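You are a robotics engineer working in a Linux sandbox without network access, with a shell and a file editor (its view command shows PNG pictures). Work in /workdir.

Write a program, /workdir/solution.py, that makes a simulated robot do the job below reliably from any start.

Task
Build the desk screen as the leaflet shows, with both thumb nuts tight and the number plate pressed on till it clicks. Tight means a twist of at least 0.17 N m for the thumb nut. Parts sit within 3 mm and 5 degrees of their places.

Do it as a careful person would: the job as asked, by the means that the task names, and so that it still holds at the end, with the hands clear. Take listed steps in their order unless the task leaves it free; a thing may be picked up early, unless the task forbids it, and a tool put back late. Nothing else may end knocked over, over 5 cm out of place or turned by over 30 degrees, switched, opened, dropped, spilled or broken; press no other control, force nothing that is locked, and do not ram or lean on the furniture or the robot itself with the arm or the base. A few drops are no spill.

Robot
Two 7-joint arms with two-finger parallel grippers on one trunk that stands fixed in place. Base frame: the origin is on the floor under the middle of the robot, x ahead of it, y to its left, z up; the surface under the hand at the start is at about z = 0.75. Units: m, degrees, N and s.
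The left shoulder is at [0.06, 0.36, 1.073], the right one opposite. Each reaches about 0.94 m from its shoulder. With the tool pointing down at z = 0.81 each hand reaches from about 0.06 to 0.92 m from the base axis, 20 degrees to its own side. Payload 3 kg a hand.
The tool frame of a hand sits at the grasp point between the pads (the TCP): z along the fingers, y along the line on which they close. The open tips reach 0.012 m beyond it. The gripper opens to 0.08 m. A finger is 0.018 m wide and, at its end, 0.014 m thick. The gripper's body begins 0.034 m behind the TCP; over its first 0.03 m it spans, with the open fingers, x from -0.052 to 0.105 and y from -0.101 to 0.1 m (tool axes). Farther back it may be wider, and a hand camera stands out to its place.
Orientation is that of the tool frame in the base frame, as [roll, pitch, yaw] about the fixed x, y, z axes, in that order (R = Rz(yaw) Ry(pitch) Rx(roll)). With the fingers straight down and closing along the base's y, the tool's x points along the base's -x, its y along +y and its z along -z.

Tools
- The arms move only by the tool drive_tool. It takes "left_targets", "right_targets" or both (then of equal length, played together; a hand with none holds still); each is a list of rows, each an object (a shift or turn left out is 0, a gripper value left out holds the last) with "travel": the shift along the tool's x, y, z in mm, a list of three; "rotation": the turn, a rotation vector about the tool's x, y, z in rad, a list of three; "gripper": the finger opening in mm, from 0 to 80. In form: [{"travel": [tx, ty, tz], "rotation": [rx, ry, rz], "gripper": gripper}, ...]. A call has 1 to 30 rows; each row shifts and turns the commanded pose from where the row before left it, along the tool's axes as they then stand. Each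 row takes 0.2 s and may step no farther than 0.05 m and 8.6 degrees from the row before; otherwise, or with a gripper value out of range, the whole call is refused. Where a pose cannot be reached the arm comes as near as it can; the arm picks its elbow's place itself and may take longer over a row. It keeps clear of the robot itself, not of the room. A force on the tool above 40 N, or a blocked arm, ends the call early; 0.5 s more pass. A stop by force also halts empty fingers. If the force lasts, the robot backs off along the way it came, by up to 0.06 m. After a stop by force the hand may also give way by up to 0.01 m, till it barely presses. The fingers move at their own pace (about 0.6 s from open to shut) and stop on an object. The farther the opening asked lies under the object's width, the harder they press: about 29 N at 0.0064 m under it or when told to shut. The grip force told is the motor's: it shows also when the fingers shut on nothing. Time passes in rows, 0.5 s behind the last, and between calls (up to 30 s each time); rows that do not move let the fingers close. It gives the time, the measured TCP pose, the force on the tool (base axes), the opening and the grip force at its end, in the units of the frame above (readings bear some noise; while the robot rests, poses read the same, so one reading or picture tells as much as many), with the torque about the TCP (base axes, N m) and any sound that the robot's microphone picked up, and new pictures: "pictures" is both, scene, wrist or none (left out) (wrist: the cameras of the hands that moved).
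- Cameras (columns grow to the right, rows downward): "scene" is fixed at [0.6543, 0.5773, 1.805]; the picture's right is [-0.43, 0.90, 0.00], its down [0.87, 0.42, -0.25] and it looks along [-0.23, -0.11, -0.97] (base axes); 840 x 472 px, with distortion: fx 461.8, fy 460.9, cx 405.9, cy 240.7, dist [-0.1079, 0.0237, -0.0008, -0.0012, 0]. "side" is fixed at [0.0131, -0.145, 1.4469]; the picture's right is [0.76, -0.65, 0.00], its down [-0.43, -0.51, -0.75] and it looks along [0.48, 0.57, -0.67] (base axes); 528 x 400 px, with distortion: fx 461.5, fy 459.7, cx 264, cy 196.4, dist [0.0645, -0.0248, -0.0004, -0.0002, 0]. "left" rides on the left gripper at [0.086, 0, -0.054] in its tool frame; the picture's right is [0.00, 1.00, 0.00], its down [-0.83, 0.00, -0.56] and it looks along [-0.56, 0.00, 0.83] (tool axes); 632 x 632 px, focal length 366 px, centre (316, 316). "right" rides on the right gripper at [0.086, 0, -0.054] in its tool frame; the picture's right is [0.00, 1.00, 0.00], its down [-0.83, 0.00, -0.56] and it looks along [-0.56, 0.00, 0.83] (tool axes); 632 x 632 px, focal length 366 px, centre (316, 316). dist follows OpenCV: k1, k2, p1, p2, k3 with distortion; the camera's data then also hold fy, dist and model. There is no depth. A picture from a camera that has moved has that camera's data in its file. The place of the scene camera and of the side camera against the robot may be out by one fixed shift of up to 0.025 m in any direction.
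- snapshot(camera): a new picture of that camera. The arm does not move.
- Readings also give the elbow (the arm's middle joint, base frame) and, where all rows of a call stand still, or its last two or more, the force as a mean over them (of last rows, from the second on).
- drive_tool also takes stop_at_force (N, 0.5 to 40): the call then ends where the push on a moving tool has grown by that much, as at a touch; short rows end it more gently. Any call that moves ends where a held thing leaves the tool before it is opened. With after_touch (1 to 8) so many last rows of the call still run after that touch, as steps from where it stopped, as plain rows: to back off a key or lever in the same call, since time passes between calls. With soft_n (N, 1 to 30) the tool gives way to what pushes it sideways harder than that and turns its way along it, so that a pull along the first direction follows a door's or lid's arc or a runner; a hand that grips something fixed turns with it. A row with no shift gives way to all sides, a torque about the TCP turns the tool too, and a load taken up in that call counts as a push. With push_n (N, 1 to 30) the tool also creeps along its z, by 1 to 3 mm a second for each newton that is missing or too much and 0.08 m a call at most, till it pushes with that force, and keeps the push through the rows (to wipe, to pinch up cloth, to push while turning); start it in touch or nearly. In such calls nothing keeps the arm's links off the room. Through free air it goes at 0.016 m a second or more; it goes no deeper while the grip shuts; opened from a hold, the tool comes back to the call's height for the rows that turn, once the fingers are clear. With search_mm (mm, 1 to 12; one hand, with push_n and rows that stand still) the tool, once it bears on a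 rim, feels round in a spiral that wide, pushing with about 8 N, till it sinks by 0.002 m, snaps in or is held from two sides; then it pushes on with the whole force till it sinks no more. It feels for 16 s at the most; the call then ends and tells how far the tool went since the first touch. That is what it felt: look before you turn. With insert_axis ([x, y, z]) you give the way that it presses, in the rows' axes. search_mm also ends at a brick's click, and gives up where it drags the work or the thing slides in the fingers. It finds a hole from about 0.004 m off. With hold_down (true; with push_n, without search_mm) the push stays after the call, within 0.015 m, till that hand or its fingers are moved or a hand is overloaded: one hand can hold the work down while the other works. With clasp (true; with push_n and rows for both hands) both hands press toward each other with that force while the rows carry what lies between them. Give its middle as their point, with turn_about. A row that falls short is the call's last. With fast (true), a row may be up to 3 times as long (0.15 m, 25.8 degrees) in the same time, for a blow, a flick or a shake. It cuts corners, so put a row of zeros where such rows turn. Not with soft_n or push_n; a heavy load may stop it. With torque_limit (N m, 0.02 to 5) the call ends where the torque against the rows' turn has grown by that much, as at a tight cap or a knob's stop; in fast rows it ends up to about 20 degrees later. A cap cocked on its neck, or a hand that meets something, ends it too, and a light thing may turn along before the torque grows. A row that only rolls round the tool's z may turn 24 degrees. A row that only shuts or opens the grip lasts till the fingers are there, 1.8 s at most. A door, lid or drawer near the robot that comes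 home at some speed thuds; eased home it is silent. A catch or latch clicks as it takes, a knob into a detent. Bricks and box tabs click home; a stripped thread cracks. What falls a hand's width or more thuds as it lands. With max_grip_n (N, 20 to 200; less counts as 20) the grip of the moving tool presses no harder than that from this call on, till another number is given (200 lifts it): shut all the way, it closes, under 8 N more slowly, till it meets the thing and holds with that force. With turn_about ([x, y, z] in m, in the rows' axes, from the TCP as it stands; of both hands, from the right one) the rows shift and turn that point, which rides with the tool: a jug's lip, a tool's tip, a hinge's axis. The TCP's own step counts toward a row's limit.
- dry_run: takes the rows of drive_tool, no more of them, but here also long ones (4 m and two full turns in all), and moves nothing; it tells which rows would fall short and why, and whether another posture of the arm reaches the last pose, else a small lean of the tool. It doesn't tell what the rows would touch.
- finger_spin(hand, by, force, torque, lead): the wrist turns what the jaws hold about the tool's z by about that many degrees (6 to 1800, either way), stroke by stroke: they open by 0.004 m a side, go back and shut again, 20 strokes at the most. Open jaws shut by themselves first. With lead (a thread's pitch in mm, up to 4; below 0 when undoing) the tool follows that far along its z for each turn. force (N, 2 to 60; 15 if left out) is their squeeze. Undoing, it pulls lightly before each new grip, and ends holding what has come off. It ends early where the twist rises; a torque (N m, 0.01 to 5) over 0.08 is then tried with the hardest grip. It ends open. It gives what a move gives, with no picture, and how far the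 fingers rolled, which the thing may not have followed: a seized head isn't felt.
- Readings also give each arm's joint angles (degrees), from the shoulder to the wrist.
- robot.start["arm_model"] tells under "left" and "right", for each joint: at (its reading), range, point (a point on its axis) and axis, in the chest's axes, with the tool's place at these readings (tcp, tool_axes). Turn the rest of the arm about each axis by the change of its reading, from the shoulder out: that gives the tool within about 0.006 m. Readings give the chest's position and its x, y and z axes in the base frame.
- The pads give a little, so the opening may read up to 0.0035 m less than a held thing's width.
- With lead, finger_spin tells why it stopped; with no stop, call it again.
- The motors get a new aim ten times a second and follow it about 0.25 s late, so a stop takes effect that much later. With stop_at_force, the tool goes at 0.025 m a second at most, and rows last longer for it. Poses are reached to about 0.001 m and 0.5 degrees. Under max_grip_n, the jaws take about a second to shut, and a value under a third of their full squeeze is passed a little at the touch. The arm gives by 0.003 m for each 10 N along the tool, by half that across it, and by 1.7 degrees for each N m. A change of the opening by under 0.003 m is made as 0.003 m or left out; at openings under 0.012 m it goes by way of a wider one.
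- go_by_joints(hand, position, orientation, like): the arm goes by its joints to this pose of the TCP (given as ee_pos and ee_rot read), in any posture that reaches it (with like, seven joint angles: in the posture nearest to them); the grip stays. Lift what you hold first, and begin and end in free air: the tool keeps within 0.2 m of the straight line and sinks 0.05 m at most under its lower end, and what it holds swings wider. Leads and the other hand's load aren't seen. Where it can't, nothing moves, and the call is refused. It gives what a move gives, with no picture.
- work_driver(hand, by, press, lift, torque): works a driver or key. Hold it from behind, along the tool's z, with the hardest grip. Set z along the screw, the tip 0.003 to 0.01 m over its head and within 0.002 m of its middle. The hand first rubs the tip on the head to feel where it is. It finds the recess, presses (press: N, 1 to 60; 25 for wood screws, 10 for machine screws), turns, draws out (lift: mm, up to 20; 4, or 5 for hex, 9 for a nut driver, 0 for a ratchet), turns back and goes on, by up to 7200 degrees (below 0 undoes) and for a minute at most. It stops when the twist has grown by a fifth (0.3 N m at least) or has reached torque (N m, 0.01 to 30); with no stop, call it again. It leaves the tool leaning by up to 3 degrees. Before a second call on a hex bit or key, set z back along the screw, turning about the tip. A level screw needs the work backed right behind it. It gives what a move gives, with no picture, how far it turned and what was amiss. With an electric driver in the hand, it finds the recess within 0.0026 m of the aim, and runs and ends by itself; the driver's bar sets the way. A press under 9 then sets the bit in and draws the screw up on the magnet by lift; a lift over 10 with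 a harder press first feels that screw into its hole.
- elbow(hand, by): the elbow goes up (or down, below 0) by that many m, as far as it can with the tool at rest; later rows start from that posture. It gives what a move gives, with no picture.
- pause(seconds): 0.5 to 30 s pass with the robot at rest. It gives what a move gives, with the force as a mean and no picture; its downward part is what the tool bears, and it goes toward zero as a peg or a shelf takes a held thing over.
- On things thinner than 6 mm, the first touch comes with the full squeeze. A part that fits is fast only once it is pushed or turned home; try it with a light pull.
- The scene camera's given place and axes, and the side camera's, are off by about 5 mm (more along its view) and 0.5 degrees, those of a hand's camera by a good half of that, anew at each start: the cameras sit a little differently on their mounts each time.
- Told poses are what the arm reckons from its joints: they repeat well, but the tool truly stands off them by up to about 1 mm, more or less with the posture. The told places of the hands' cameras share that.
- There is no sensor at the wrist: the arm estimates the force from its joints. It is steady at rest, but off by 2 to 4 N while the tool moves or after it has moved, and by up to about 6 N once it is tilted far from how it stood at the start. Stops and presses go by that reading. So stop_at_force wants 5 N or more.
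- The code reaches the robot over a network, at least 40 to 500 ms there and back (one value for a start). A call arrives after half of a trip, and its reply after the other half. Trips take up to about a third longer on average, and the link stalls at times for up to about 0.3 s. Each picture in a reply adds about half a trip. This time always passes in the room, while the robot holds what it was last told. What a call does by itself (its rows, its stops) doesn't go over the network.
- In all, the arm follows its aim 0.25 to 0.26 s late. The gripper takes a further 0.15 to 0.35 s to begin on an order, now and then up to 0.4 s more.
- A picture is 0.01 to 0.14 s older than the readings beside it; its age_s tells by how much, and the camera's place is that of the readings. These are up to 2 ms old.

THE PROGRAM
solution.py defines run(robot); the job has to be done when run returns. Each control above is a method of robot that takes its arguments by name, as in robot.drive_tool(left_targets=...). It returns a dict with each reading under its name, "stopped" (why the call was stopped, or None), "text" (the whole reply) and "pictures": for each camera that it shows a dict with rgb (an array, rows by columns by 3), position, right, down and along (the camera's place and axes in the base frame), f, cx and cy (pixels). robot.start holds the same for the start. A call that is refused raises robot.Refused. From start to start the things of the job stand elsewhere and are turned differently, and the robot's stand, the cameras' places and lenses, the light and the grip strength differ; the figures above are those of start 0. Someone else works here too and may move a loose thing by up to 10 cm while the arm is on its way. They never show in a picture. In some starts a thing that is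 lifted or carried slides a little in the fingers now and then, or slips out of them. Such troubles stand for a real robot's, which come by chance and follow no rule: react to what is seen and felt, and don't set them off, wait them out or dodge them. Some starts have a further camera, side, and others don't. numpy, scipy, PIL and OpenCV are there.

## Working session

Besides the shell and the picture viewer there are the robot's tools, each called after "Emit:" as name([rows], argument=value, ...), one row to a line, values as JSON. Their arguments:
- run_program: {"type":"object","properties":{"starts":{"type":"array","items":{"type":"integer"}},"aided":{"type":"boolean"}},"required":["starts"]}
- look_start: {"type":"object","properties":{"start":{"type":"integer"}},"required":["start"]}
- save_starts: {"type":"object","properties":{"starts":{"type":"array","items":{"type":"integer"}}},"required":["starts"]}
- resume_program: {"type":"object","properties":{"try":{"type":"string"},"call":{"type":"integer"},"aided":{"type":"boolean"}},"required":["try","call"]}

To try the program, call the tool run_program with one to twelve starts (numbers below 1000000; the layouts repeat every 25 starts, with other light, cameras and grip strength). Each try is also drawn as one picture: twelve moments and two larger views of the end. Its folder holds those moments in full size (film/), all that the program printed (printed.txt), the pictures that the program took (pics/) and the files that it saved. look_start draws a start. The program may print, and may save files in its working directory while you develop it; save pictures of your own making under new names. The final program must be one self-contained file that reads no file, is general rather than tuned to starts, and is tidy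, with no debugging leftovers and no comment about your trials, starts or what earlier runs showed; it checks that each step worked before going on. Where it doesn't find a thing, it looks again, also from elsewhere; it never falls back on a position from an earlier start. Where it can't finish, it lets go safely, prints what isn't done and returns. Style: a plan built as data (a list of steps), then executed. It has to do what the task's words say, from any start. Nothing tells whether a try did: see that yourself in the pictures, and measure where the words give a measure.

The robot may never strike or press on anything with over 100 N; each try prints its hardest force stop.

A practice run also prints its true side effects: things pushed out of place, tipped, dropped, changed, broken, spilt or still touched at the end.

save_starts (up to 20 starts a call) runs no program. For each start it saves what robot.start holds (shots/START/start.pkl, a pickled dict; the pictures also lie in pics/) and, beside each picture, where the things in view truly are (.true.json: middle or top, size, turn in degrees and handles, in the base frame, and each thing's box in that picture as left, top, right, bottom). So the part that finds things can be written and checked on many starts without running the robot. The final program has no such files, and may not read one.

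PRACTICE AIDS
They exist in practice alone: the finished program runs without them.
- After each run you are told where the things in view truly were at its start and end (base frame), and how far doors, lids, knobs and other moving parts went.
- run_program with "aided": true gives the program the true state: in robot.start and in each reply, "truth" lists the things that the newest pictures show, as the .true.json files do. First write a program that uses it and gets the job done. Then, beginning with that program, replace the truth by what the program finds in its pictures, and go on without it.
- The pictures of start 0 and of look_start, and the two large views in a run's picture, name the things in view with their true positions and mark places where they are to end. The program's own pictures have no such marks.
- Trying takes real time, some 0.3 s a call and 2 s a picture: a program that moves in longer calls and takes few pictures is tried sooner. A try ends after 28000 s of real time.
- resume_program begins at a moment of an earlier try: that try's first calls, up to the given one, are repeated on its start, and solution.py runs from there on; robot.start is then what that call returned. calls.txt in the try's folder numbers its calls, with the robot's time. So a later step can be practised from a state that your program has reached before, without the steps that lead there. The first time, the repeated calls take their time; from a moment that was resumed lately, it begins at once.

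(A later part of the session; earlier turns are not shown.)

Emit:
run_program(starts=[0,2,4,7,10,11,13,21], aided=true)

```text
start 0: the program ran to its end; ended at 151 s after 47 calls; force stops 0; side effects: none; picture: runs/030_start0/film.png
truly, at the start (base frame, m): screen foot middle [0.499, 0.481, 0.769], turned 60.0 degrees; grooved post middle [0.501, 0.201, 0.862], turned -93.0 degrees; grooved post middle [0.581, 0.198, 0.862], turned -3.0 degrees; pin board middle [0.453, 0.842, 0.804], turned 11.0 degrees; joining rail middle [0.473, 0.739, 0.782], turned 11.0 degrees; frosted pane middle [0.464, 0.788, 0.787], turned 11.0 degrees; top rail middle [0.466, 0.103, 0.777], turned -3.0 degrees; thumb nut middle [0.448, 0.151, 0.779], turned -93.0 degrees; thumb nut middle [0.538, 0.146, 0.78], turned -93.0 degrees; number plate middle [0.386, 0.207, 0.792], turned -3.0 degrees; fittings board middle [0.469, 0.158, 0.761], turned -93.0 degrees; light switch rocker middle [0.885, 0.15, 1.193], turned to 7.0 degrees (shut -7.0, open 7.0); panel stand middle [0.463, 0.793, 0.761], turned -79.0 degrees
truly, at the end (base frame, m): screen foot middle [0.499, 0.481, 0.769], turned 60.0 degrees; grooved post middle [0.501, 0.201, 0.862], turned -93.0 degrees; grooved post middle [0.581, 0.197, 0.862], turned -2.0 degrees; pin board middle [0.453, 0.842, 0.804], turned 11.0 degrees; joining rail middle [0.473, 0.739, 0.782], turned 11.0 degrees; frosted pane middle [0.464, 0.788, 0.787], turned 11.0 degrees; top rail middle [0.466, 0.103, 0.777], turned -3.0 degrees; thumb nut middle [0.448, 0.151, 0.779], turned -93.0 degrees; thumb nut middle [0.538, 0.146, 0.78], turned -93.0 degrees; number plate middle [0.385, 0.207, 0.792], turned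 -3.0 degrees; fittings board middle [0.469, 0.158, 0.761], turned -93.0 degrees; light switch rocker middle [0.885, 0.15, 1.193], turned to 7.0 degrees (shut -7.0, open 7.0)
truly, parts that move: light switch rocker turns from -7 (shut) to 7 (open) degrees: 7 at the start, 7 to 7 on the way, 7 at the end
skip first thumb nut neither hand can get at the first thumb nut
DROP number plate 80 v 11 [-1.  1. 20.] yaw 0 tilt 0
skip top rail neither hand can get at the top rail
skip joining rail neither hand can get at the joining rail
skip frosted pane neither hand can get at the frosted pane
DROP pin board 45 v 14 [ 0.  1. 50.] yaw 0 tilt 0
DROP second post 120 v 17 [  1.  -0. 107.] yaw 0 tilt 0

start 2: the program ran to its end; ended at 156 s after 45 calls; force stops 0; side effects: none; picture: runs/030_start2/film.png
truly, at the start (base frame, m): screen foot middle [0.513, 0.467, 0.769], turned -19.0 degrees; grooved post middle [0.57, 0.147, 0.862], turned -100.0 degrees; grooved post middle [0.649, 0.133, 0.862], turned -10.0 degrees; pin board middle [0.503, 0.8, 0.804], turned 13.0 degrees; joining rail middle [0.526, 0.698, 0.782], turned 13.0 degrees; frosted pane middle [0.515, 0.746, 0.787], turned 13.0 degrees; top rail middle [0.523, 0.053, 0.777], turned -10.0 degrees; thumb nut middle [0.512, 0.103, 0.779], turned -100.0 degrees; thumb nut middle [0.601, 0.087, 0.78], turned -100.0 degrees; number plate middle [0.457, 0.166, 0.792], turned -10.0 degrees; fittings board middle [0.533, 0.107, 0.761], turned -100.0 degrees; light switch rocker middle [0.934, 0.1, 1.193], turned to 7.0 degrees (shut -7.0, open 7.0)
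truly, at the end (base frame, m): screen foot middle [0.513, 0.467, 0.769], turned -19.0 degrees; grooved post middle [0.57, 0.147, 0.862], turned -100.0 degrees; grooved post middle [0.649, 0.132, 0.862], turned -9.0 degrees; pin board middle [0.502, 0.805, 0.804], turned 13.0 degrees; joining rail middle [0.526, 0.698, 0.782], turned 13.0 degrees; frosted pane middle [0.515, 0.746, 0.787], turned 13.0 degrees; top rail middle [0.523, 0.053, 0.777], turned -10.0 degrees; thumb nut middle [0.512, 0.103, 0.779], turned -100.0 degrees; thumb nut middle [0.601, 0.087, 0.78], turned -100.0 degrees; number plate middle [0.457, 0.167, 0.792], turned -10.0 degrees; fittings board middle [0.533, 0.107, 0.761], turned -100.0 degrees; light switch rocker middle [0.934, 0.1, 1.193], turned to 7.0 degrees (shut -7.0, open 7.0)
truly, parts that move: light switch rocker turns from -7 (shut) to 7 (open) degrees: 7 at the start, 7 to 7 on the way, 7 at the end
skip first thumb nut neither hand can get at the first thumb nut
DROP number plate 120 v 11 [-0.  0. 20.] yaw 0 tilt 0
skip top rail neither hand can get at the top rail
skip joining rail neither hand can get at the joining rail
skip frosted pane neither hand can get at the frosted pane
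DROP pin board 170 v 14 [ 0.  6. 50.] yaw 0 tilt 7
DROP second post 45 v 17 [  1.  -1. 108.] yaw 1 tilt 0

start 4: the program ran to its end; ended at 160 s after 48 calls; force stops 0; side effects: none; picture: runs/030_start4/film.png
truly, at the start (base frame, m): screen foot middle [0.528, 0.347, 0.769], turned 3.0 degrees; grooved post middle [0.576, 0.128, 0.862], turned -111.0 degrees; grooved post middle [0.651, 0.099, 0.862], turned -21.0 degrees; pin board middle [0.534, 0.779, 0.804], turned -2.0 degrees; joining rail middle [0.531, 0.674, 0.782], turned -2.0 degrees; frosted pane middle [0.533, 0.724, 0.787], turned -2.0 degrees; top rail middle [0.512, 0.046, 0.777], turned -21.0 degrees; thumb nut middle [0.51, 0.097, 0.779], turned -111.0 degrees; thumb nut middle [0.594, 0.064, 0.78], turned -111.0 degrees; number plate middle [0.469, 0.17, 0.792], turned -21.0 degrees; fittings board middle [0.532, 0.097, 0.761], turned -111.0 degrees; light switch rocker middle [0.935, 0.1, 1.193], turned to 7.0 degrees (shut -7.0, open 7.0); panel stand middle [0.533, 0.729, 0.761], turned -92.0 degrees
truly, at the end (base frame, m): screen foot middle [0.528, 0.347, 0.769], turned 3.0 degrees; grooved post middle [0.576, 0.128, 0.862], turned -111.0 degrees; grooved post middle [0.651, 0.099, 0.862], turned -21.0 degrees; pin board middle [0.534, 0.779, 0.804], turned -2.0 degrees; joining rail middle [0.531, 0.674, 0.782], turned -2.0 degrees; frosted pane middle [0.533, 0.724, 0.787], turned -2.0 degrees; top rail middle [0.512, 0.046, 0.777], turned -21.0 degrees; thumb nut middle [0.51, 0.097, 0.779], turned -111.0 degrees; thumb nut middle [0.594, 0.064, 0.78], turned -111.0 degrees; number plate middle [0.469, 0.17, 0.792], turned -21.0 degrees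; fittings board middle [0.532, 0.097, 0.761], turned -111.0 degrees; light switch rocker middle [0.935, 0.1, 1.193], turned to 7.0 degrees (shut -7.0, open 7.0)
truly, parts that move: light switch rocker turns from -7 (shut) to 7 (open) degrees: 7 at the start, 7 to 7 on the way, 7 at the end
skip first thumb nut neither hand can get at the first thumb nut
DROP number plate 170 v 11 [-0.  1. 20.] yaw 0 tilt 0
skip top rail neither hand can get at the top rail
skip joining rail neither hand can get at the joining rail
skip frosted pane neither hand can get at the frosted pane
DROP pin board 80 v 14 [-0.  1. 50.] yaw 0 tilt 0
DROP second post 120 v 17 [  0.   0. 108.] yaw 0 tilt 0

start 7: the program ran to its end; ended at 175 s after 47 calls; force stops 0; side effects: none; picture: runs/030_start7/film.png
truly, at the start (base frame, m): screen foot middle [0.516, 0.427, 0.769], turned 35.0 degrees; grooved post middle [0.537, 0.148, 0.862], turned -74.0 degrees; grooved post middle [0.614, 0.17, 0.862], turned 16.0 degrees; pin board middle [0.488, 0.797, 0.804], turned 24.0 degrees; joining rail middle [0.53, 0.701, 0.782], turned 24.0 degrees; frosted pane middle [0.51, 0.747, 0.787], turned 24.0 degrees; top rail middle [0.535, 0.044, 0.777], turned 16.0 degrees; thumb nut middle [0.503, 0.083, 0.779], turned -74.0 degrees; thumb nut middle [0.59, 0.108, 0.78], turned -74.0 degrees; number plate middle [0.426, 0.117, 0.792], turned 16.0 degrees; fittings board middle [0.52, 0.097, 0.761], turned -74.0 degrees; panel stand middle [0.508, 0.752, 0.761], turned -66.0 degrees
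truly, at the end (base frame, m): screen foot middle [0.516, 0.427, 0.769], turned 35.0 degrees; grooved post middle [0.537, 0.148, 0.862], turned -74.0 degrees; grooved post middle [0.614, 0.17, 0.862], turned 15.0 degrees; pin board middle [0.488, 0.797, 0.804], turned 24.0 degrees; joining rail middle [0.53, 0.701, 0.782], turned 24.0 degrees; frosted pane middle [0.51, 0.747, 0.787], turned 24.0 degrees; top rail middle [0.535, 0.044, 0.777], turned 16.0 degrees; thumb nut middle [0.503, 0.083, 0.779], turned -74.0 degrees; thumb nut middle [0.59, 0.108, 0.78], turned -74.0 degrees; number plate middle [0.426, 0.117, 0.792], turned 16.0 degrees; fittings board middle [0.52, 0.097, 0.761], turned -74.0 degrees; light switch rocker middle [0.935, 0.1, 1.193], turned to 7.0 degrees (shut -7.0, open 7.0)
truly, parts that move: light switch rocker turns from -7 (shut) to 7 (open) degrees: 7 at the start, 7 to 7 on the way, 7 at the end
skip first thumb nut neither hand can get at the first thumb nut
DROP number plate 45 v 11 [-0. -0. 20.] yaw 0 tilt 0
skip top rail neither hand can get at the top rail
skip joining rail neither hand can get at the joining rail
skip frosted pane neither hand can get at the frosted pane
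DROP pin board 120 v 14 [ 1. -0. 51.] yaw 0 tilt 0
DROP second post 170 v 17 [  1.   0. 108.] yaw 0 tilt 0

start 10: the program ran to its end; ended at 252 s after 65 calls; force stops 0; side effects: none; picture: runs/030_start10/film.png
truly, at the start (base frame, m): screen foot middle [0.478, 0.067, 0.769], turned 24.0 degrees; grooved post middle [0.621, -0.15, 0.862], turned -91.0 degrees; grooved post middle [0.701, -0.151, 0.862], turned -1.0 degrees; pin board middle [0.438, 0.452, 0.804], turned 6.0 degrees; joining rail middle [0.448, 0.348, 0.782], turned 6.0 degrees; frosted pane middle [0.443, 0.397, 0.787], turned 6.0 degrees; top rail middle [0.59, -0.25, 0.777], turned -1.0 degrees; thumb nut middle [0.57, -0.202, 0.779], turned -91.0 degrees; thumb nut middle [0.66, -0.204, 0.78], turned -91.0 degrees; number plate middle [0.506, -0.149, 0.792], turned -1.0 degrees; fittings board middle [0.59, -0.195, 0.761], turned -91.0 degrees; screen leaflet middle [0.775, 0.38, 0.883], turned -90.0 degrees; light switch rocker middle [0.885, -0.2, 1.193], turned to 7.0 degrees (shut -7.0, open 7.0); panel stand middle [0.443, 0.402, 0.761], turned -84.0 degrees
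truly, at the end (base frame, m): screen foot middle [0.478, 0.067, 0.769], turned 24.0 degrees; grooved post middle [0.621, -0.15, 0.862], turned -91.0 degrees; grooved post middle [0.701, -0.152, 0.862], turned -1.0 degrees; pin board middle [0.44, 0.453, 0.804], turned 6.0 degrees; joining rail middle [0.448, 0.348, 0.782], turned 6.0 degrees; frosted pane middle [0.443, 0.397, 0.787], turned 6.0 degrees; top rail middle [0.59, -0.25, 0.777], turned -1.0 degrees; thumb nut middle [0.572, -0.204, 0.779], turned -91.0 degrees; thumb nut middle [0.66, -0.203, 0.78], turned -91.0 degrees; number plate middle [0.503, -0.176, 0.777], turned 0.0 degrees; light switch rocker middle [0.885, -0.2, 1.193], turned to 7.0 degrees (shut -7.0, open 7.0); fittings board middle [0.59, -0.195, 0.761], turned -91.0 degrees; panel stand middle [0.443, 0.402, 0.761], turned -84.0 degrees
truly, parts that move: light switch rocker turns from -7 (shut) to 7 (open) degrees: 7 at the start, 7 to 7 on the way, 7 at the end
DROP first thumb nut 45 v 11 [-1.  1.  8.] yaw -90 tilt 0
DROP number plate 80 v 17 [ -3. -27.   5.] yaw 1 tilt 95
skip top rail neither hand can get at the top rail
skip joining rail neither hand can get at the joining rail
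skip frosted pane neither hand can get at the frosted pane
DROP pin board 170 v 20 [ 2.  1. 50.] yaw 0 tilt 0
DROP second post 120 v 23 [ -0.  -1. 108.] yaw 0 tilt 0

start 11: the program ran to its end; ended at 181 s after 51 calls; force stops 0; side effects: none; picture: runs/030_start11/film.png
truly, at the start (base frame, m): screen foot middle [0.557, 0.086, 0.769], turned 156.0 degrees; grooved post middle [0.663, -0.161, 0.862], turned -110.0 degrees; grooved post middle [0.738, -0.189, 0.862], turned -20.0 degrees; pin board middle [0.554, 0.479, 0.804], turned -9.0 degrees; joining rail middle [0.537, 0.375, 0.782], turned -9.0 degrees; frosted pane middle [0.545, 0.424, 0.787], turned -9.0 degrees; top rail middle [0.601, -0.245, 0.777], turned -20.0 degrees; thumb nut middle [0.598, -0.194, 0.779], turned -110.0 degrees; thumb nut middle [0.683, -0.225, 0.78], turned -110.0 degrees; number plate middle [0.555, -0.122, 0.792], turned -20.0 degrees; fittings board middle [0.62, -0.193, 0.761], turned -110.0 degrees; screen leaflet middle [0.862, 0.381, 0.883], turned -87.0 degrees; panel stand middle [0.546, 0.429, 0.761], turned -99.0 degrees
truly, at the end (base frame, m): screen foot middle [0.557, 0.086, 0.769], turned 156.0 degrees; grooved post middle [0.663, -0.161, 0.862], turned -110.0 degrees; grooved post middle [0.738, -0.189, 0.862], turned -20.0 degrees; pin board middle [0.554, 0.479, 0.804], turned -9.0 degrees; joining rail middle [0.537, 0.375, 0.782], turned -9.0 degrees; frosted pane middle [0.545, 0.424, 0.787], turned -9.0 degrees; top rail middle [0.601, -0.245, 0.777], turned -20.0 degrees; thumb nut middle [0.598, -0.194, 0.779], turned -110.0 degrees; thumb nut middle [0.683, -0.225, 0.78], turned -110.0 degrees; number plate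 middle [0.556, -0.121, 0.792], turned -20.0 degrees; fittings board middle [0.62, -0.193, 0.761], turned -110.0 degrees; panel stand middle [0.546, 0.429, 0.761], turned -99.0 degrees
skip first thumb nut neither hand can get at the first thumb nut
DROP number plate 120 v 11 [ 0.  1. 20.] yaw 0 tilt 0
skip top rail neither hand can get at the top rail
skip joining rail neither hand can get at the joining rail
skip frosted pane neither hand can get at the frosted pane
DROP pin board 45 v 14 [-0.  0. 50.] yaw 0 tilt 0
DROP second post 120 v 20 [ -1.  -0. 108.] yaw 0 tilt 0

start 13: the program ran to its end; ended at 180 s after 47 calls; force stops 0; side effects: none; picture: runs/030_start13/film.png
truly, at the start (base frame, m): screen foot middle [0.558, 0.399, 0.769], turned 4.0 degrees; grooved post middle [0.557, 0.197, 0.862], turned -96.0 degrees; grooved post middle [0.636, 0.188, 0.862], turned -6.0 degrees; pin board middle [0.478, 0.789, 0.804], turned 7.0 degrees; joining rail middle [0.491, 0.685, 0.782], turned 7.0 degrees; frosted pane middle [0.485, 0.735, 0.787], turned 7.0 degrees; top rail middle [0.516, 0.1, 0.777], turned -6.0 degrees; thumb nut middle [0.501, 0.149, 0.779], turned -96.0 degrees; thumb nut middle [0.591, 0.14, 0.78], turned -96.0 degrees; number plate middle [0.442, 0.209, 0.792], turned -6.0 degrees; panel stand middle [0.484, 0.74, 0.761], turned -83.0 degrees; fittings board middle [0.522, 0.155, 0.761], turned -96.0 degrees
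truly, at the end (base frame, m): screen foot middle [0.558, 0.399, 0.769], turned 4.0 degrees; grooved post middle [0.557, 0.197, 0.862], turned -96.0 degrees; grooved post middle [0.636, 0.188, 0.862], turned -5.0 degrees; pin board middle [0.478, 0.789, 0.804], turned 7.0 degrees; joining rail middle [0.491, 0.685, 0.782], turned 7.0 degrees; frosted pane middle [0.485, 0.735, 0.787], turned 7.0 degrees; top rail middle [0.516, 0.1, 0.777], turned -6.0 degrees; thumb nut middle [0.501, 0.149, 0.779], turned -96.0 degrees; thumb nut middle [0.591, 0.14, 0.78], turned -96.0 degrees; number plate middle [0.442, 0.209, 0.792], turned -6.0 degrees; light switch rocker middle [0.884, 0.15, 1.193], turned to 7.0 degrees (shut -7.0, open 7.0); fittings board middle [0.522, 0.155, 0.761], turned -96.0 degrees
truly, parts that move: light switch rocker turns from -7 (shut) to 7 (open) degrees: 7 at the start, 7 to 7 on the way, 7 at the end
skip first thumb nut neither hand can get at the first thumb nut
DROP number plate 45 v 11 [-1.  0. 20.] yaw 0 tilt 0
skip top rail neither hand can get at the top rail
skip joining rail neither hand can get at the joining rail
skip frosted pane neither hand can get at the frosted pane
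DROP pin board 170 v 14 [-0. -1. 50.] yaw 0 tilt 0
DROP second post 80 v 17 [ -1.  -1. 108.] yaw 0 tilt 0

start 21: the program ran to its end; ended at 165 s after 49 calls; force stops 0; side effects: none; picture: runs/030_start21/film.png
truly, at the start (base frame, m): screen foot middle [0.526, 0.354, 0.769], turned 173.0 degrees; grooved post middle [0.602, 0.142, 0.862], turned -112.0 degrees; grooved post middle [0.676, 0.112, 0.862], turned -22.0 degrees; pin board middle [0.498, 0.804, 0.804], turned -23.0 degrees; joining rail middle [0.457, 0.707, 0.782], turned -23.0 degrees; frosted pane middle [0.477, 0.754, 0.787], turned -23.0 degrees; top rail middle [0.536, 0.061, 0.777], turned -22.0 degrees; thumb nut middle [0.535, 0.112, 0.779], turned -112.0 degrees; thumb nut middle [0.618, 0.078, 0.78], turned -112.0 degrees; number plate middle [0.495, 0.186, 0.792], turned -22.0 degrees; fittings board middle [0.557, 0.112, 0.761], turned -112.0 degrees; panel stand middle [0.479, 0.758, 0.761], turned -113.0 degrees
truly, at the end (base frame, m): screen foot middle [0.526, 0.354, 0.769], turned 173.0 degrees; grooved post middle [0.602, 0.142, 0.862], turned -112.0 degrees; grooved post middle [0.676, 0.111, 0.862], turned -22.0 degrees; pin board middle [0.498, 0.804, 0.804], turned -23.0 degrees; joining rail middle [0.457, 0.707, 0.782], turned -23.0 degrees; frosted pane middle [0.477, 0.753, 0.787], turned -23.0 degrees; top rail middle [0.536, 0.061, 0.777], turned -22.0 degrees; thumb nut middle [0.535, 0.112, 0.779], turned -112.0 degrees; thumb nut middle [0.619, 0.078, 0.78], turned -112.0 degrees; number plate middle [0.495, 0.185, 0.792], turned -23.0 degrees; fittings board middle [0.557, 0.112, 0.761], turned -112.0 degrees
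skip first thumb nut neither hand can get at the first thumb nut
DROP number plate 80 v 11 [ 0. -0. 20.] yaw 0 tilt 0
skip top rail neither hand can get at the top rail
skip joining rail neither hand can get at the joining rail
skip frosted pane neither hand can get at the frosted pane
DROP pin board 45 v 14 [-1.  0. 51.] yaw 0 tilt 0
DROP second post 170 v 17 [  0.  -0. 108.] yaw 1 tilt 0
```

```bash
cd /workdir && ls src dev && wc -l src/* && cat dev/mk.sh
```

```text
dev:
base.py
crop.py
e1.py
e10.py
e11.py
e12.py
e2.py
e3.py
e4.py
e5.py
e6.py
e7.py
e8.py
e9.py
ed.py
f1.py
f2.py
f3.py
fake.py
fing.pkl
fing.py
fk.sh
hooks.py
lg.sh
m.png
m2.png
m3.png
meas.py
meas0.pkl
meas0_cam.pkl
mk.sh
mos.py
ov
plan.py
res.sh
rp.py
src_v1
src_v2
src_v3
src_v4
src_v5
src_v6
summ.py
t2.py
t3.py
t5.py
t6.py
t7.py
t8.py
t_vis.py
x1.py
x2.py
x3.py
x4.py
x5.py
x6.py

src:
a_geom.py
b_shape.py
c_kit.py
d_vision.py
e_arm.py
f_cell.py
g_places.py
h_jobs.py
i_plan.py
   95 src/a_geom.py
  110 src/b_shape.py
  122 src/c_kit.py
  301 src/d_vision.py
  290 src/e_arm.py
  322 src/f_cell.py
  172 src/g_places.py
  345 src/h_jobs.py
   70 src/i_plan.py
 1827 total
#!/bin/bash
# mk.sh [final | extra dev files]
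cd /workdir
if [ "$1" = final ]; then cat src/*.py > solution.py; else cat src/*.py dev/hooks.py "$@" > solution.py; fi
python3 -m py_compile solution.py && wc -l solution.py
```

```bash
cd /workdir && cat src/a_* src/b_* src/c_*
```

```text
"""Builds the desk screen: posts, pin board, joining rail, pane, top rail, thumb nuts and number plate.

Lengths are in mm and angles in degrees, in the robot's base frame. Parts are found by fitting the edges
of their models to the hand cameras' pictures; every pick and every fit is checked before the next step.
"""
import copy
import itertools
from contextlib import suppress
from dataclasses import dataclass
from functools import cached_property, lru_cache, partial

import cv2
import numpy as np
from scipy.ndimage import gaussian_filter1d
from scipy.spatial import ConvexHull
from scipy.spatial.transform import Rotation

HANDS = ('left', 'right')
EX, EY, EZ = np.eye(3)


# ---------------------------------------------------------------- poses

def vec(*values):
    return np.array(values, float)


def unit(v):
    return v / np.maximum(np.linalg.norm(v, axis=-1, keepdims=True), 1e-9)


def wrap(angle, period=360.0):
    return (angle + period / 2) % period - period / 2


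def turn(axis, degrees):
    return Rotation.from_rotvec(np.radians(degrees) * np.asarray(axis, float)).as_matrix()


def rotvec(R):
    """The rotation vector of a matrix, in degrees."""
    return np.degrees(Rotation.from_matrix(R).as_rotvec())


class Pose:
    """A rigid transform."""

    def __init__(self, p=(0, 0, 0), R=None):
        self.p = np.array(p, float)
        self.R = np.eye(3) if R is None else np.array(R, float)

    def __matmul__(self, other):
        return Pose(self.R @ other.p + self.p, self.R @ other.R)

    def __call__(self, points):
        return np.asarray(points, float) @ self.R.T + self.p

    @property
    def inv(self):
        return Pose(-self.R.T @ self.p, self.R.T)

    @property
    def yaw(self):
        return np.degrees(np.arctan2(self.R[1, 0], self.R[0, 0]))

    @property
    def tilt(self):
        return np.degrees(np.arccos(np.clip(self.R[2, 2], -1, 1)))

    def shifted(self, by):
        return Pose(self.p + by, self.R)

    def raised(self, by):
        return self.shifted(by * EZ)

    def nudged(self, step):
        """Shifted by step[:3] and turned by step[3:] about its own origin, along the outer axes."""
        return Pose(self.p + step[:3], turn(step[3:], 1) @ self.R)

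    def minus(self, other):
        """The step that nudges other onto this pose."""
        return np.r_[self.p - other.p, rotvec(self.R @ other.R.T)]

    def stepped(self, step, pivot=(0, 0, 0)):
        """Shifted by step[:3] and turned by step[3:] about a point of its own, along its own axes."""
        return self @ Pose(pivot) @ Pose(step[:3], turn(step[3:], 1)) @ Pose(pivot).inv

    def step_from(self, other, pivot=(0, 0, 0)):
        """The step of other that leads to this pose."""
        change = (other @ Pose(pivot)).inv @ self @ Pose(pivot)
        return np.r_[change.p, rotvec(change.R)]


def flat(x, y, z, yaw=0.0):
    return Pose((x, y, z), turn(EZ, yaw))


# ---------------------------------------------------------------- shapes

class Shape:
    """Boxes and upright cylinders, with points sampled along the edges that they show."""

    def __init__(self, boxes=(), cylinders=(), lines=(), rings=(), spacing=4.0, drawn=None):
        self.boxes = np.array(boxes, float).reshape(-1, 3, 2)
        self.cylinders = list(cylinders)
        self.points, self.tangents = np.zeros((0, 3)), np.zeros((0, 3))
        self.spacing = spacing
        for box in self.boxes[:drawn]:
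            self._add_box(box)
        for a, b in lines:
            self._add(*self._sample(vec(*a), vec(*b)))
        for x, y, z, r in [*rings, *((x, y, top, r) for x, y, r, _, top in self.cylinders)]:
            a = np.linspace(0, 2 * np.pi, 20, endpoint=False)
            radial = np.c_[np.cos(a), np.sin(a), 0 * a]
            self._add(vec(x, y, z) + r * radial, np.cross(EZ, radial))

    def _add(self, points, tangents):
        self.points, self.tangents = np.r_[self.points, points], np.r_[self.tangents, tangents]

    def _sample(self, a, b):
        length = np.linalg.norm(b - a)
        n = int(np.clip(round(length / self.spacing), 2, 36))
        return a + (np.arange(n)[:, None] + 1) / (n + 1) * (b - a), np.tile((b - a) / length, (n, 1))

    def _add_box(self, box):
        """Adds those parts of a box's edges that are creases of the whole body."""
        for axis, ends in itertools.product(range(3), itertools.product((0, 1), repeat=2)):
            i, j = (axis + 1) % 3, (axis + 2) % 3
            a, b = box[:, 0].copy(), box[:, 1].copy()
            a[i] = b[i] = box[i, ends[0]]
            a[j] = b[j] = box[j, ends[1]]
            points, tangents = self._sample(a, b)
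            around = [0.05 * (s * np.eye(3)[i] + t * np.eye(3)[j]) for s in (-1, 1) for t in (-1, 1)]
            crease = sum(self.contains(points + d).astype(int) for d in around) % 2 == 1
            self._add(points[crease], tangents[crease])

    def contains(self, points):
        p = points[:, None, :]
        return ((p > self.boxes[None, :, :, 0]) & (p < self.boxes[None, :, :, 1])).all(2).any(1)

    def distance(self, points):
        """How near the nearest of the points comes to the body."""
        solids = [*self.boxes, *(np.array(block(2 * r, 2 * r, low, top, x, y)) for x, y, r, low, top in self.cylinders)]
        return min(np.linalg.norm(points - np.clip(points, b[:, 0], b[:, 1]), axis=1).min() for b in solids)

    @cached_property
    def ball(self):
        """The middle and radius of a ball round the body."""
        middle = (self.points.min(0) + self.points.max(0)) / 2
        return middle, np.linalg.norm(self.points - middle, axis=1).max()

    def edges(self, eye):
        """Edge points and their directions, with the outlines that the cylinders show from eye."""
        points, tangents = [self.points], [self.tangents]
        for x, y, r, low, top in self.cylinders:
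            side = r * unit(np.cross(EZ, vec(x, y, 0) - eye * (1, 1, 0)))
            for s in (-1, 1):
                p, t = self._sample(vec(x, y, low) + s * side, vec(x, y, top) + s * side)
                points.append(p)
                tangents.append(t)
        return np.concatenate(points), np.concatenate(tangents)

    def hides(self, eye, points, grow=-0.1):
        """Which points lie behind the body as seen from eye (all in the body's frame)."""
        d = points - eye
        d = np.where(np.abs(d) < 1e-6, 1e-6, d)
        hidden = np.zeros(len(points), bool)
        for box in self.boxes:
            t0, t1 = (box[:, 0] - grow - eye) / d, (box[:, 1] + grow - eye) / d
            enter, leave = np.minimum(t0, t1).max(1), np.maximum(t0, t1).min(1)
            hidden |= (enter < leave) & (enter < 1) & (leave > 0)
        for x, y, r, low, top in self.cylinders:
            o, a = eye[:2] - (x, y), (d[:, :2] ** 2).sum(1)
            mid = -(d[:, :2] @ o) / a
            half = np.sqrt(np.maximum(mid ** 2 - (o @ o - (r + grow) ** 2) / a, 0))
            t0, t1 = (low - grow - eye[2]) / d[:, 2], (top + grow - eye[2]) / d[:, 2]
            enter, leave = np.maximum(mid - half, np.minimum(t0, t1)), np.minimum(mid + half, np.maximum(t0, t1))
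            hidden |= (enter < leave) & (enter < 1) & (leave > 0)
        return hidden


class Group:
    """Shapes that are seen as one, each with its pose."""

    def __init__(self, members):
        self.members = members

    def edges(self, eye):
        found = [(pose, *shape.edges(pose.inv(eye))) for shape, pose in self.members]
        return np.concatenate([pose(p) for pose, p, _ in found]), np.concatenate([t @ pose.R.T for pose, _, t in found])

    def hides(self, eye, points, grow):
        return np.any([shape.hides(pose.inv(eye), pose.inv(points), grow) for shape, pose in self.members], axis=0)


def block(length, width, low, top, x=0.0, y=0.0):
    return (x - length / 2, x + length / 2), (y - width / 2, y + width / 2), (low, top)


def gap(a, pose_a, b, pose_b, far=60.0):
    """The distance between two shapes, or far if it is more."""
    if np.linalg.norm(pose_a(a.ball[0]) - pose_b(b.ball[0])) > a.ball[1] + b.ball[1] + far:
        return far
    a_in_b = pose_b.inv @ pose_a
    return min(far, b.distance(a_in_b(a.points)), a.distance(a_in_b.inv(b.points)))


# ---------------------------------------------------------------- the kit (origins at the middle of the underside)

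TABLE = 750.0
BOARD_TOP = 22.0
SOCKET_X, SOCKET_FLOOR, BEAM_TOP = 150.0, 12.0, 38.0
POST_TOP, STUD_TOP, STUD_X, GROOVE_X = 196.0, 215.0, -4.0, 7.0
SOCKET = flat(-SOCKET_X, 0, SOCKET_FLOOR)
BOTH = (-1, 1)

FOOT = Shape([block(359, 90, 0, 7.7), block(276.7, 35.9, 1, 37.1),
              *(block(7.35, 35.9, 1, 37.1, x=s * 165.325) for s in BOTH),
              *(block(337.9, 6.3, 1, 37.1, y=s * 14.8) for s in BOTH),
              *(block(23.3, 6.3, 1, 37.1, x=s * SOCKET_X, y=t * 14.8) for s in BOTH for t in BOTH)])
POST = Shape([block(14.4, 21.7, 0, 195.5, x=-3.65), *(block(10.85, 7.35, 0, 195.5, 5.425, s * 7.175) for s in BOTH)],
             [(STUD_X, 0, 2.85, 195.5, 213.8)], spacing=2.5)
PIN_BOARD = Shape([block(291, 5.6, 0, 99.9), block(273.2, 10.8, 7, 93)])
JOINING_RAIL = Shape([*(block(275.9, 2.6, 0, 19.4, y=s * 5.25) for s in BOTH), block(275.9, 8.5, 6, 14),
                      block(291, 6.1, 6, 14)], spacing=2.5)
PANE = Shape([block(291.2, 5.9, 0, 58.8)], spacing=2.5)
TOP_RAIL = Shape([block(334, 22.4, 0, 10)], rings=[(s * x, 0, 10, r) for s in BOTH for x, r in ((154, 3.1), (30, 1.7))])
NUT = Shape(cylinders=[(0, 0, 12.05, 3.9, 14.7)], rings=[(0, 0, 14.7, 2.9), (0, 0, 3.9, 12.05)])
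PLATE = Shape([block(109.3, 5.2, 1, 46.4), block(109.3, 12, 0, 7.1)], spacing=2.5)
FITTINGS_BOARD = Shape([block(329.7, 160, 0, 21.5)], spacing=6)
PANEL_STAND = Shape([block(320, 160, 0, 21.5)], spacing=6)
SCREEN = Shape([block(334, 24, 0, 233)], spacing=12)
PANELS = (PIN_BOARD, JOINING_RAIL, PANE)


@dataclass(eq=False)
class Part:
    """A thing on the table. Its pose is in the base frame, or in the tool frame while an arm holds it."""
    name: str
    shape: Shape
    board: str = None       # the board that it comes on
    home: Pose = None       # its place on that board
    place: Pose = None      # its place on the foot; the same with the foot turned half round will do too
    entry: float = 0.0      # how far over that place it meets what guides it
    grasp: float = 0.0      # height of the TCP over its underside
    width: float = 0.0      # its width between the pads
    lean: float = 0.03      # how far from upright it may stand
    pose: Pose = None
    floor: float = TABLE    # height of its underside while it stands
    origin: Pose = None     # where it was picked up
    holder: object = None
    fitted: bool = False
    strayed: bool = False   # whether it has to be looked for

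    @property
    def height(self):
        return self.shape.points[:, 2].max()

    @property
    def upright(self):
        """Its pose if it stood level on its floor."""
        return flat(*self.pose.p[:2], self.floor, self.pose.yaw)

    @property
    def places(self):
        """The two places on the foot that it may take."""
        return [flat(0, 0, 0, flip) @ self.place for flip in (0, 180)]

    def ends(self, height):
        half = self.shape.points[:, 0].max()
        return np.array([(s * half, 0, height) for s in BOTH])


def new_kit():
    fittings, stand = 'fittings board', 'panel stand'
    stud = flat(STUD_X - SOCKET_X, 0, 218)
    parts = [
        Part('foot', FOOT, grasp=26, width=36),
        Part(fittings, FITTINGS_BOARD),
        Part(stand, PANEL_STAND),
        Part('first post', POST, fittings, flat(30, 45, 4, -90), SOCKET, 26, 186, 22, lean=0.3),
        Part('second post', POST, fittings, flat(110, 45, 4), SOCKET, 26, 186, 22, lean=0.3),
        Part('pin board', PIN_BOARD, stand, flat(0, 50, 4), flat(0, 0, 38), 170, 76, 12, lean=0.3),
        Part('joining rail', JOINING_RAIL, stand, flat(0, -55, BOARD_TOP), flat(0, 0, 132.5), 70, 15, 13),
        Part('frosted pane', PANE, stand, flat(0, -5, 8), flat(0, 0, 146.5), 62, 35, 6, lean=0.3),
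        Part('top rail', TOP_RAIL, fittings, flat(0, -55, BOARD_TOP), flat(0, 0, 208), 18, 13.5, 22),
        Part('first thumb nut', NUT, fittings, flat(70, -8, BOARD_TOP), stud, 8, 16, 24),
        Part('second thumb nut', NUT, fittings, flat(-20, -8, BOARD_TOP), stud, 8, 16, 24),
        Part('number plate', PLATE, fittings, flat(-85, 45, BOARD_TOP), flat(0, 0, 218), 8, 21, 5, lean=0.3),
    ]
    return {part.name: part for part in parts}


# ---------------------------------------------------------------- the hand (tool frame)

DOWN = Pose(R=np.diag([-1.0, 1.0, -1.0]))
CAMERA = Pose((86.3, 0, -54.15), turn(EY, -34.23) @ turn(EZ, 90))


@lru_cache(maxsize=None)
def hand_shape(opening):
    """The room that the gripper and its camera take."""
    fingers = [box for s in BOTH for box in (block(18, 14, -6, 12, y=s * (opening / 2 + 7)),
                                             block(21, 22, -34, -6, y=s * (opening / 2 + 16)))]
    return Shape([*fingers, block(48, 202, -64, -34), block(86, 120, -64, -36, x=-9),
                  block(86, 204, -200, -64, x=-9), block(75, 44, -100, -36, x=68)], spacing=12)


FOREARM = Shape([block(120, 120, 0, 400)], spacing=30)


@lru_cache(maxsize=None)
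def hand_blind(opening):
    """What of the gripper stands in its own camera's view."""
    fingers = [box for s in BOTH for box in (block(19, 16, -8, 12, y=s * (opening / 2 + 7.5)),
                                             block(24, 28, -50, -8, y=s * (opening / 2 + 16)))]
    return Shape([*fingers, block(80, 200, -64, -37, x=-8)], drawn=0)


def pad_outline(opening):
    """The clear edges of the dark finger pads."""
    lines = []
    for s in BOTH:
        y = [s * (opening / 2 + depth) for depth in (1, 2, 7, 8, 9.42, 9.26)]
        lines += [((-8.04, y[0], -5.66), (-8.04, y[2], -5.66)), ((8.71, y[1], 9.65), (8.71, y[3], 9.65)),
                  ((8.71, y[4], -5), (8.71, y[5], 10)), ((-8, y[3], -5.66), (8, y[3], -5.66))]
    return Shape(lines=lines, spacing=1.0)
```

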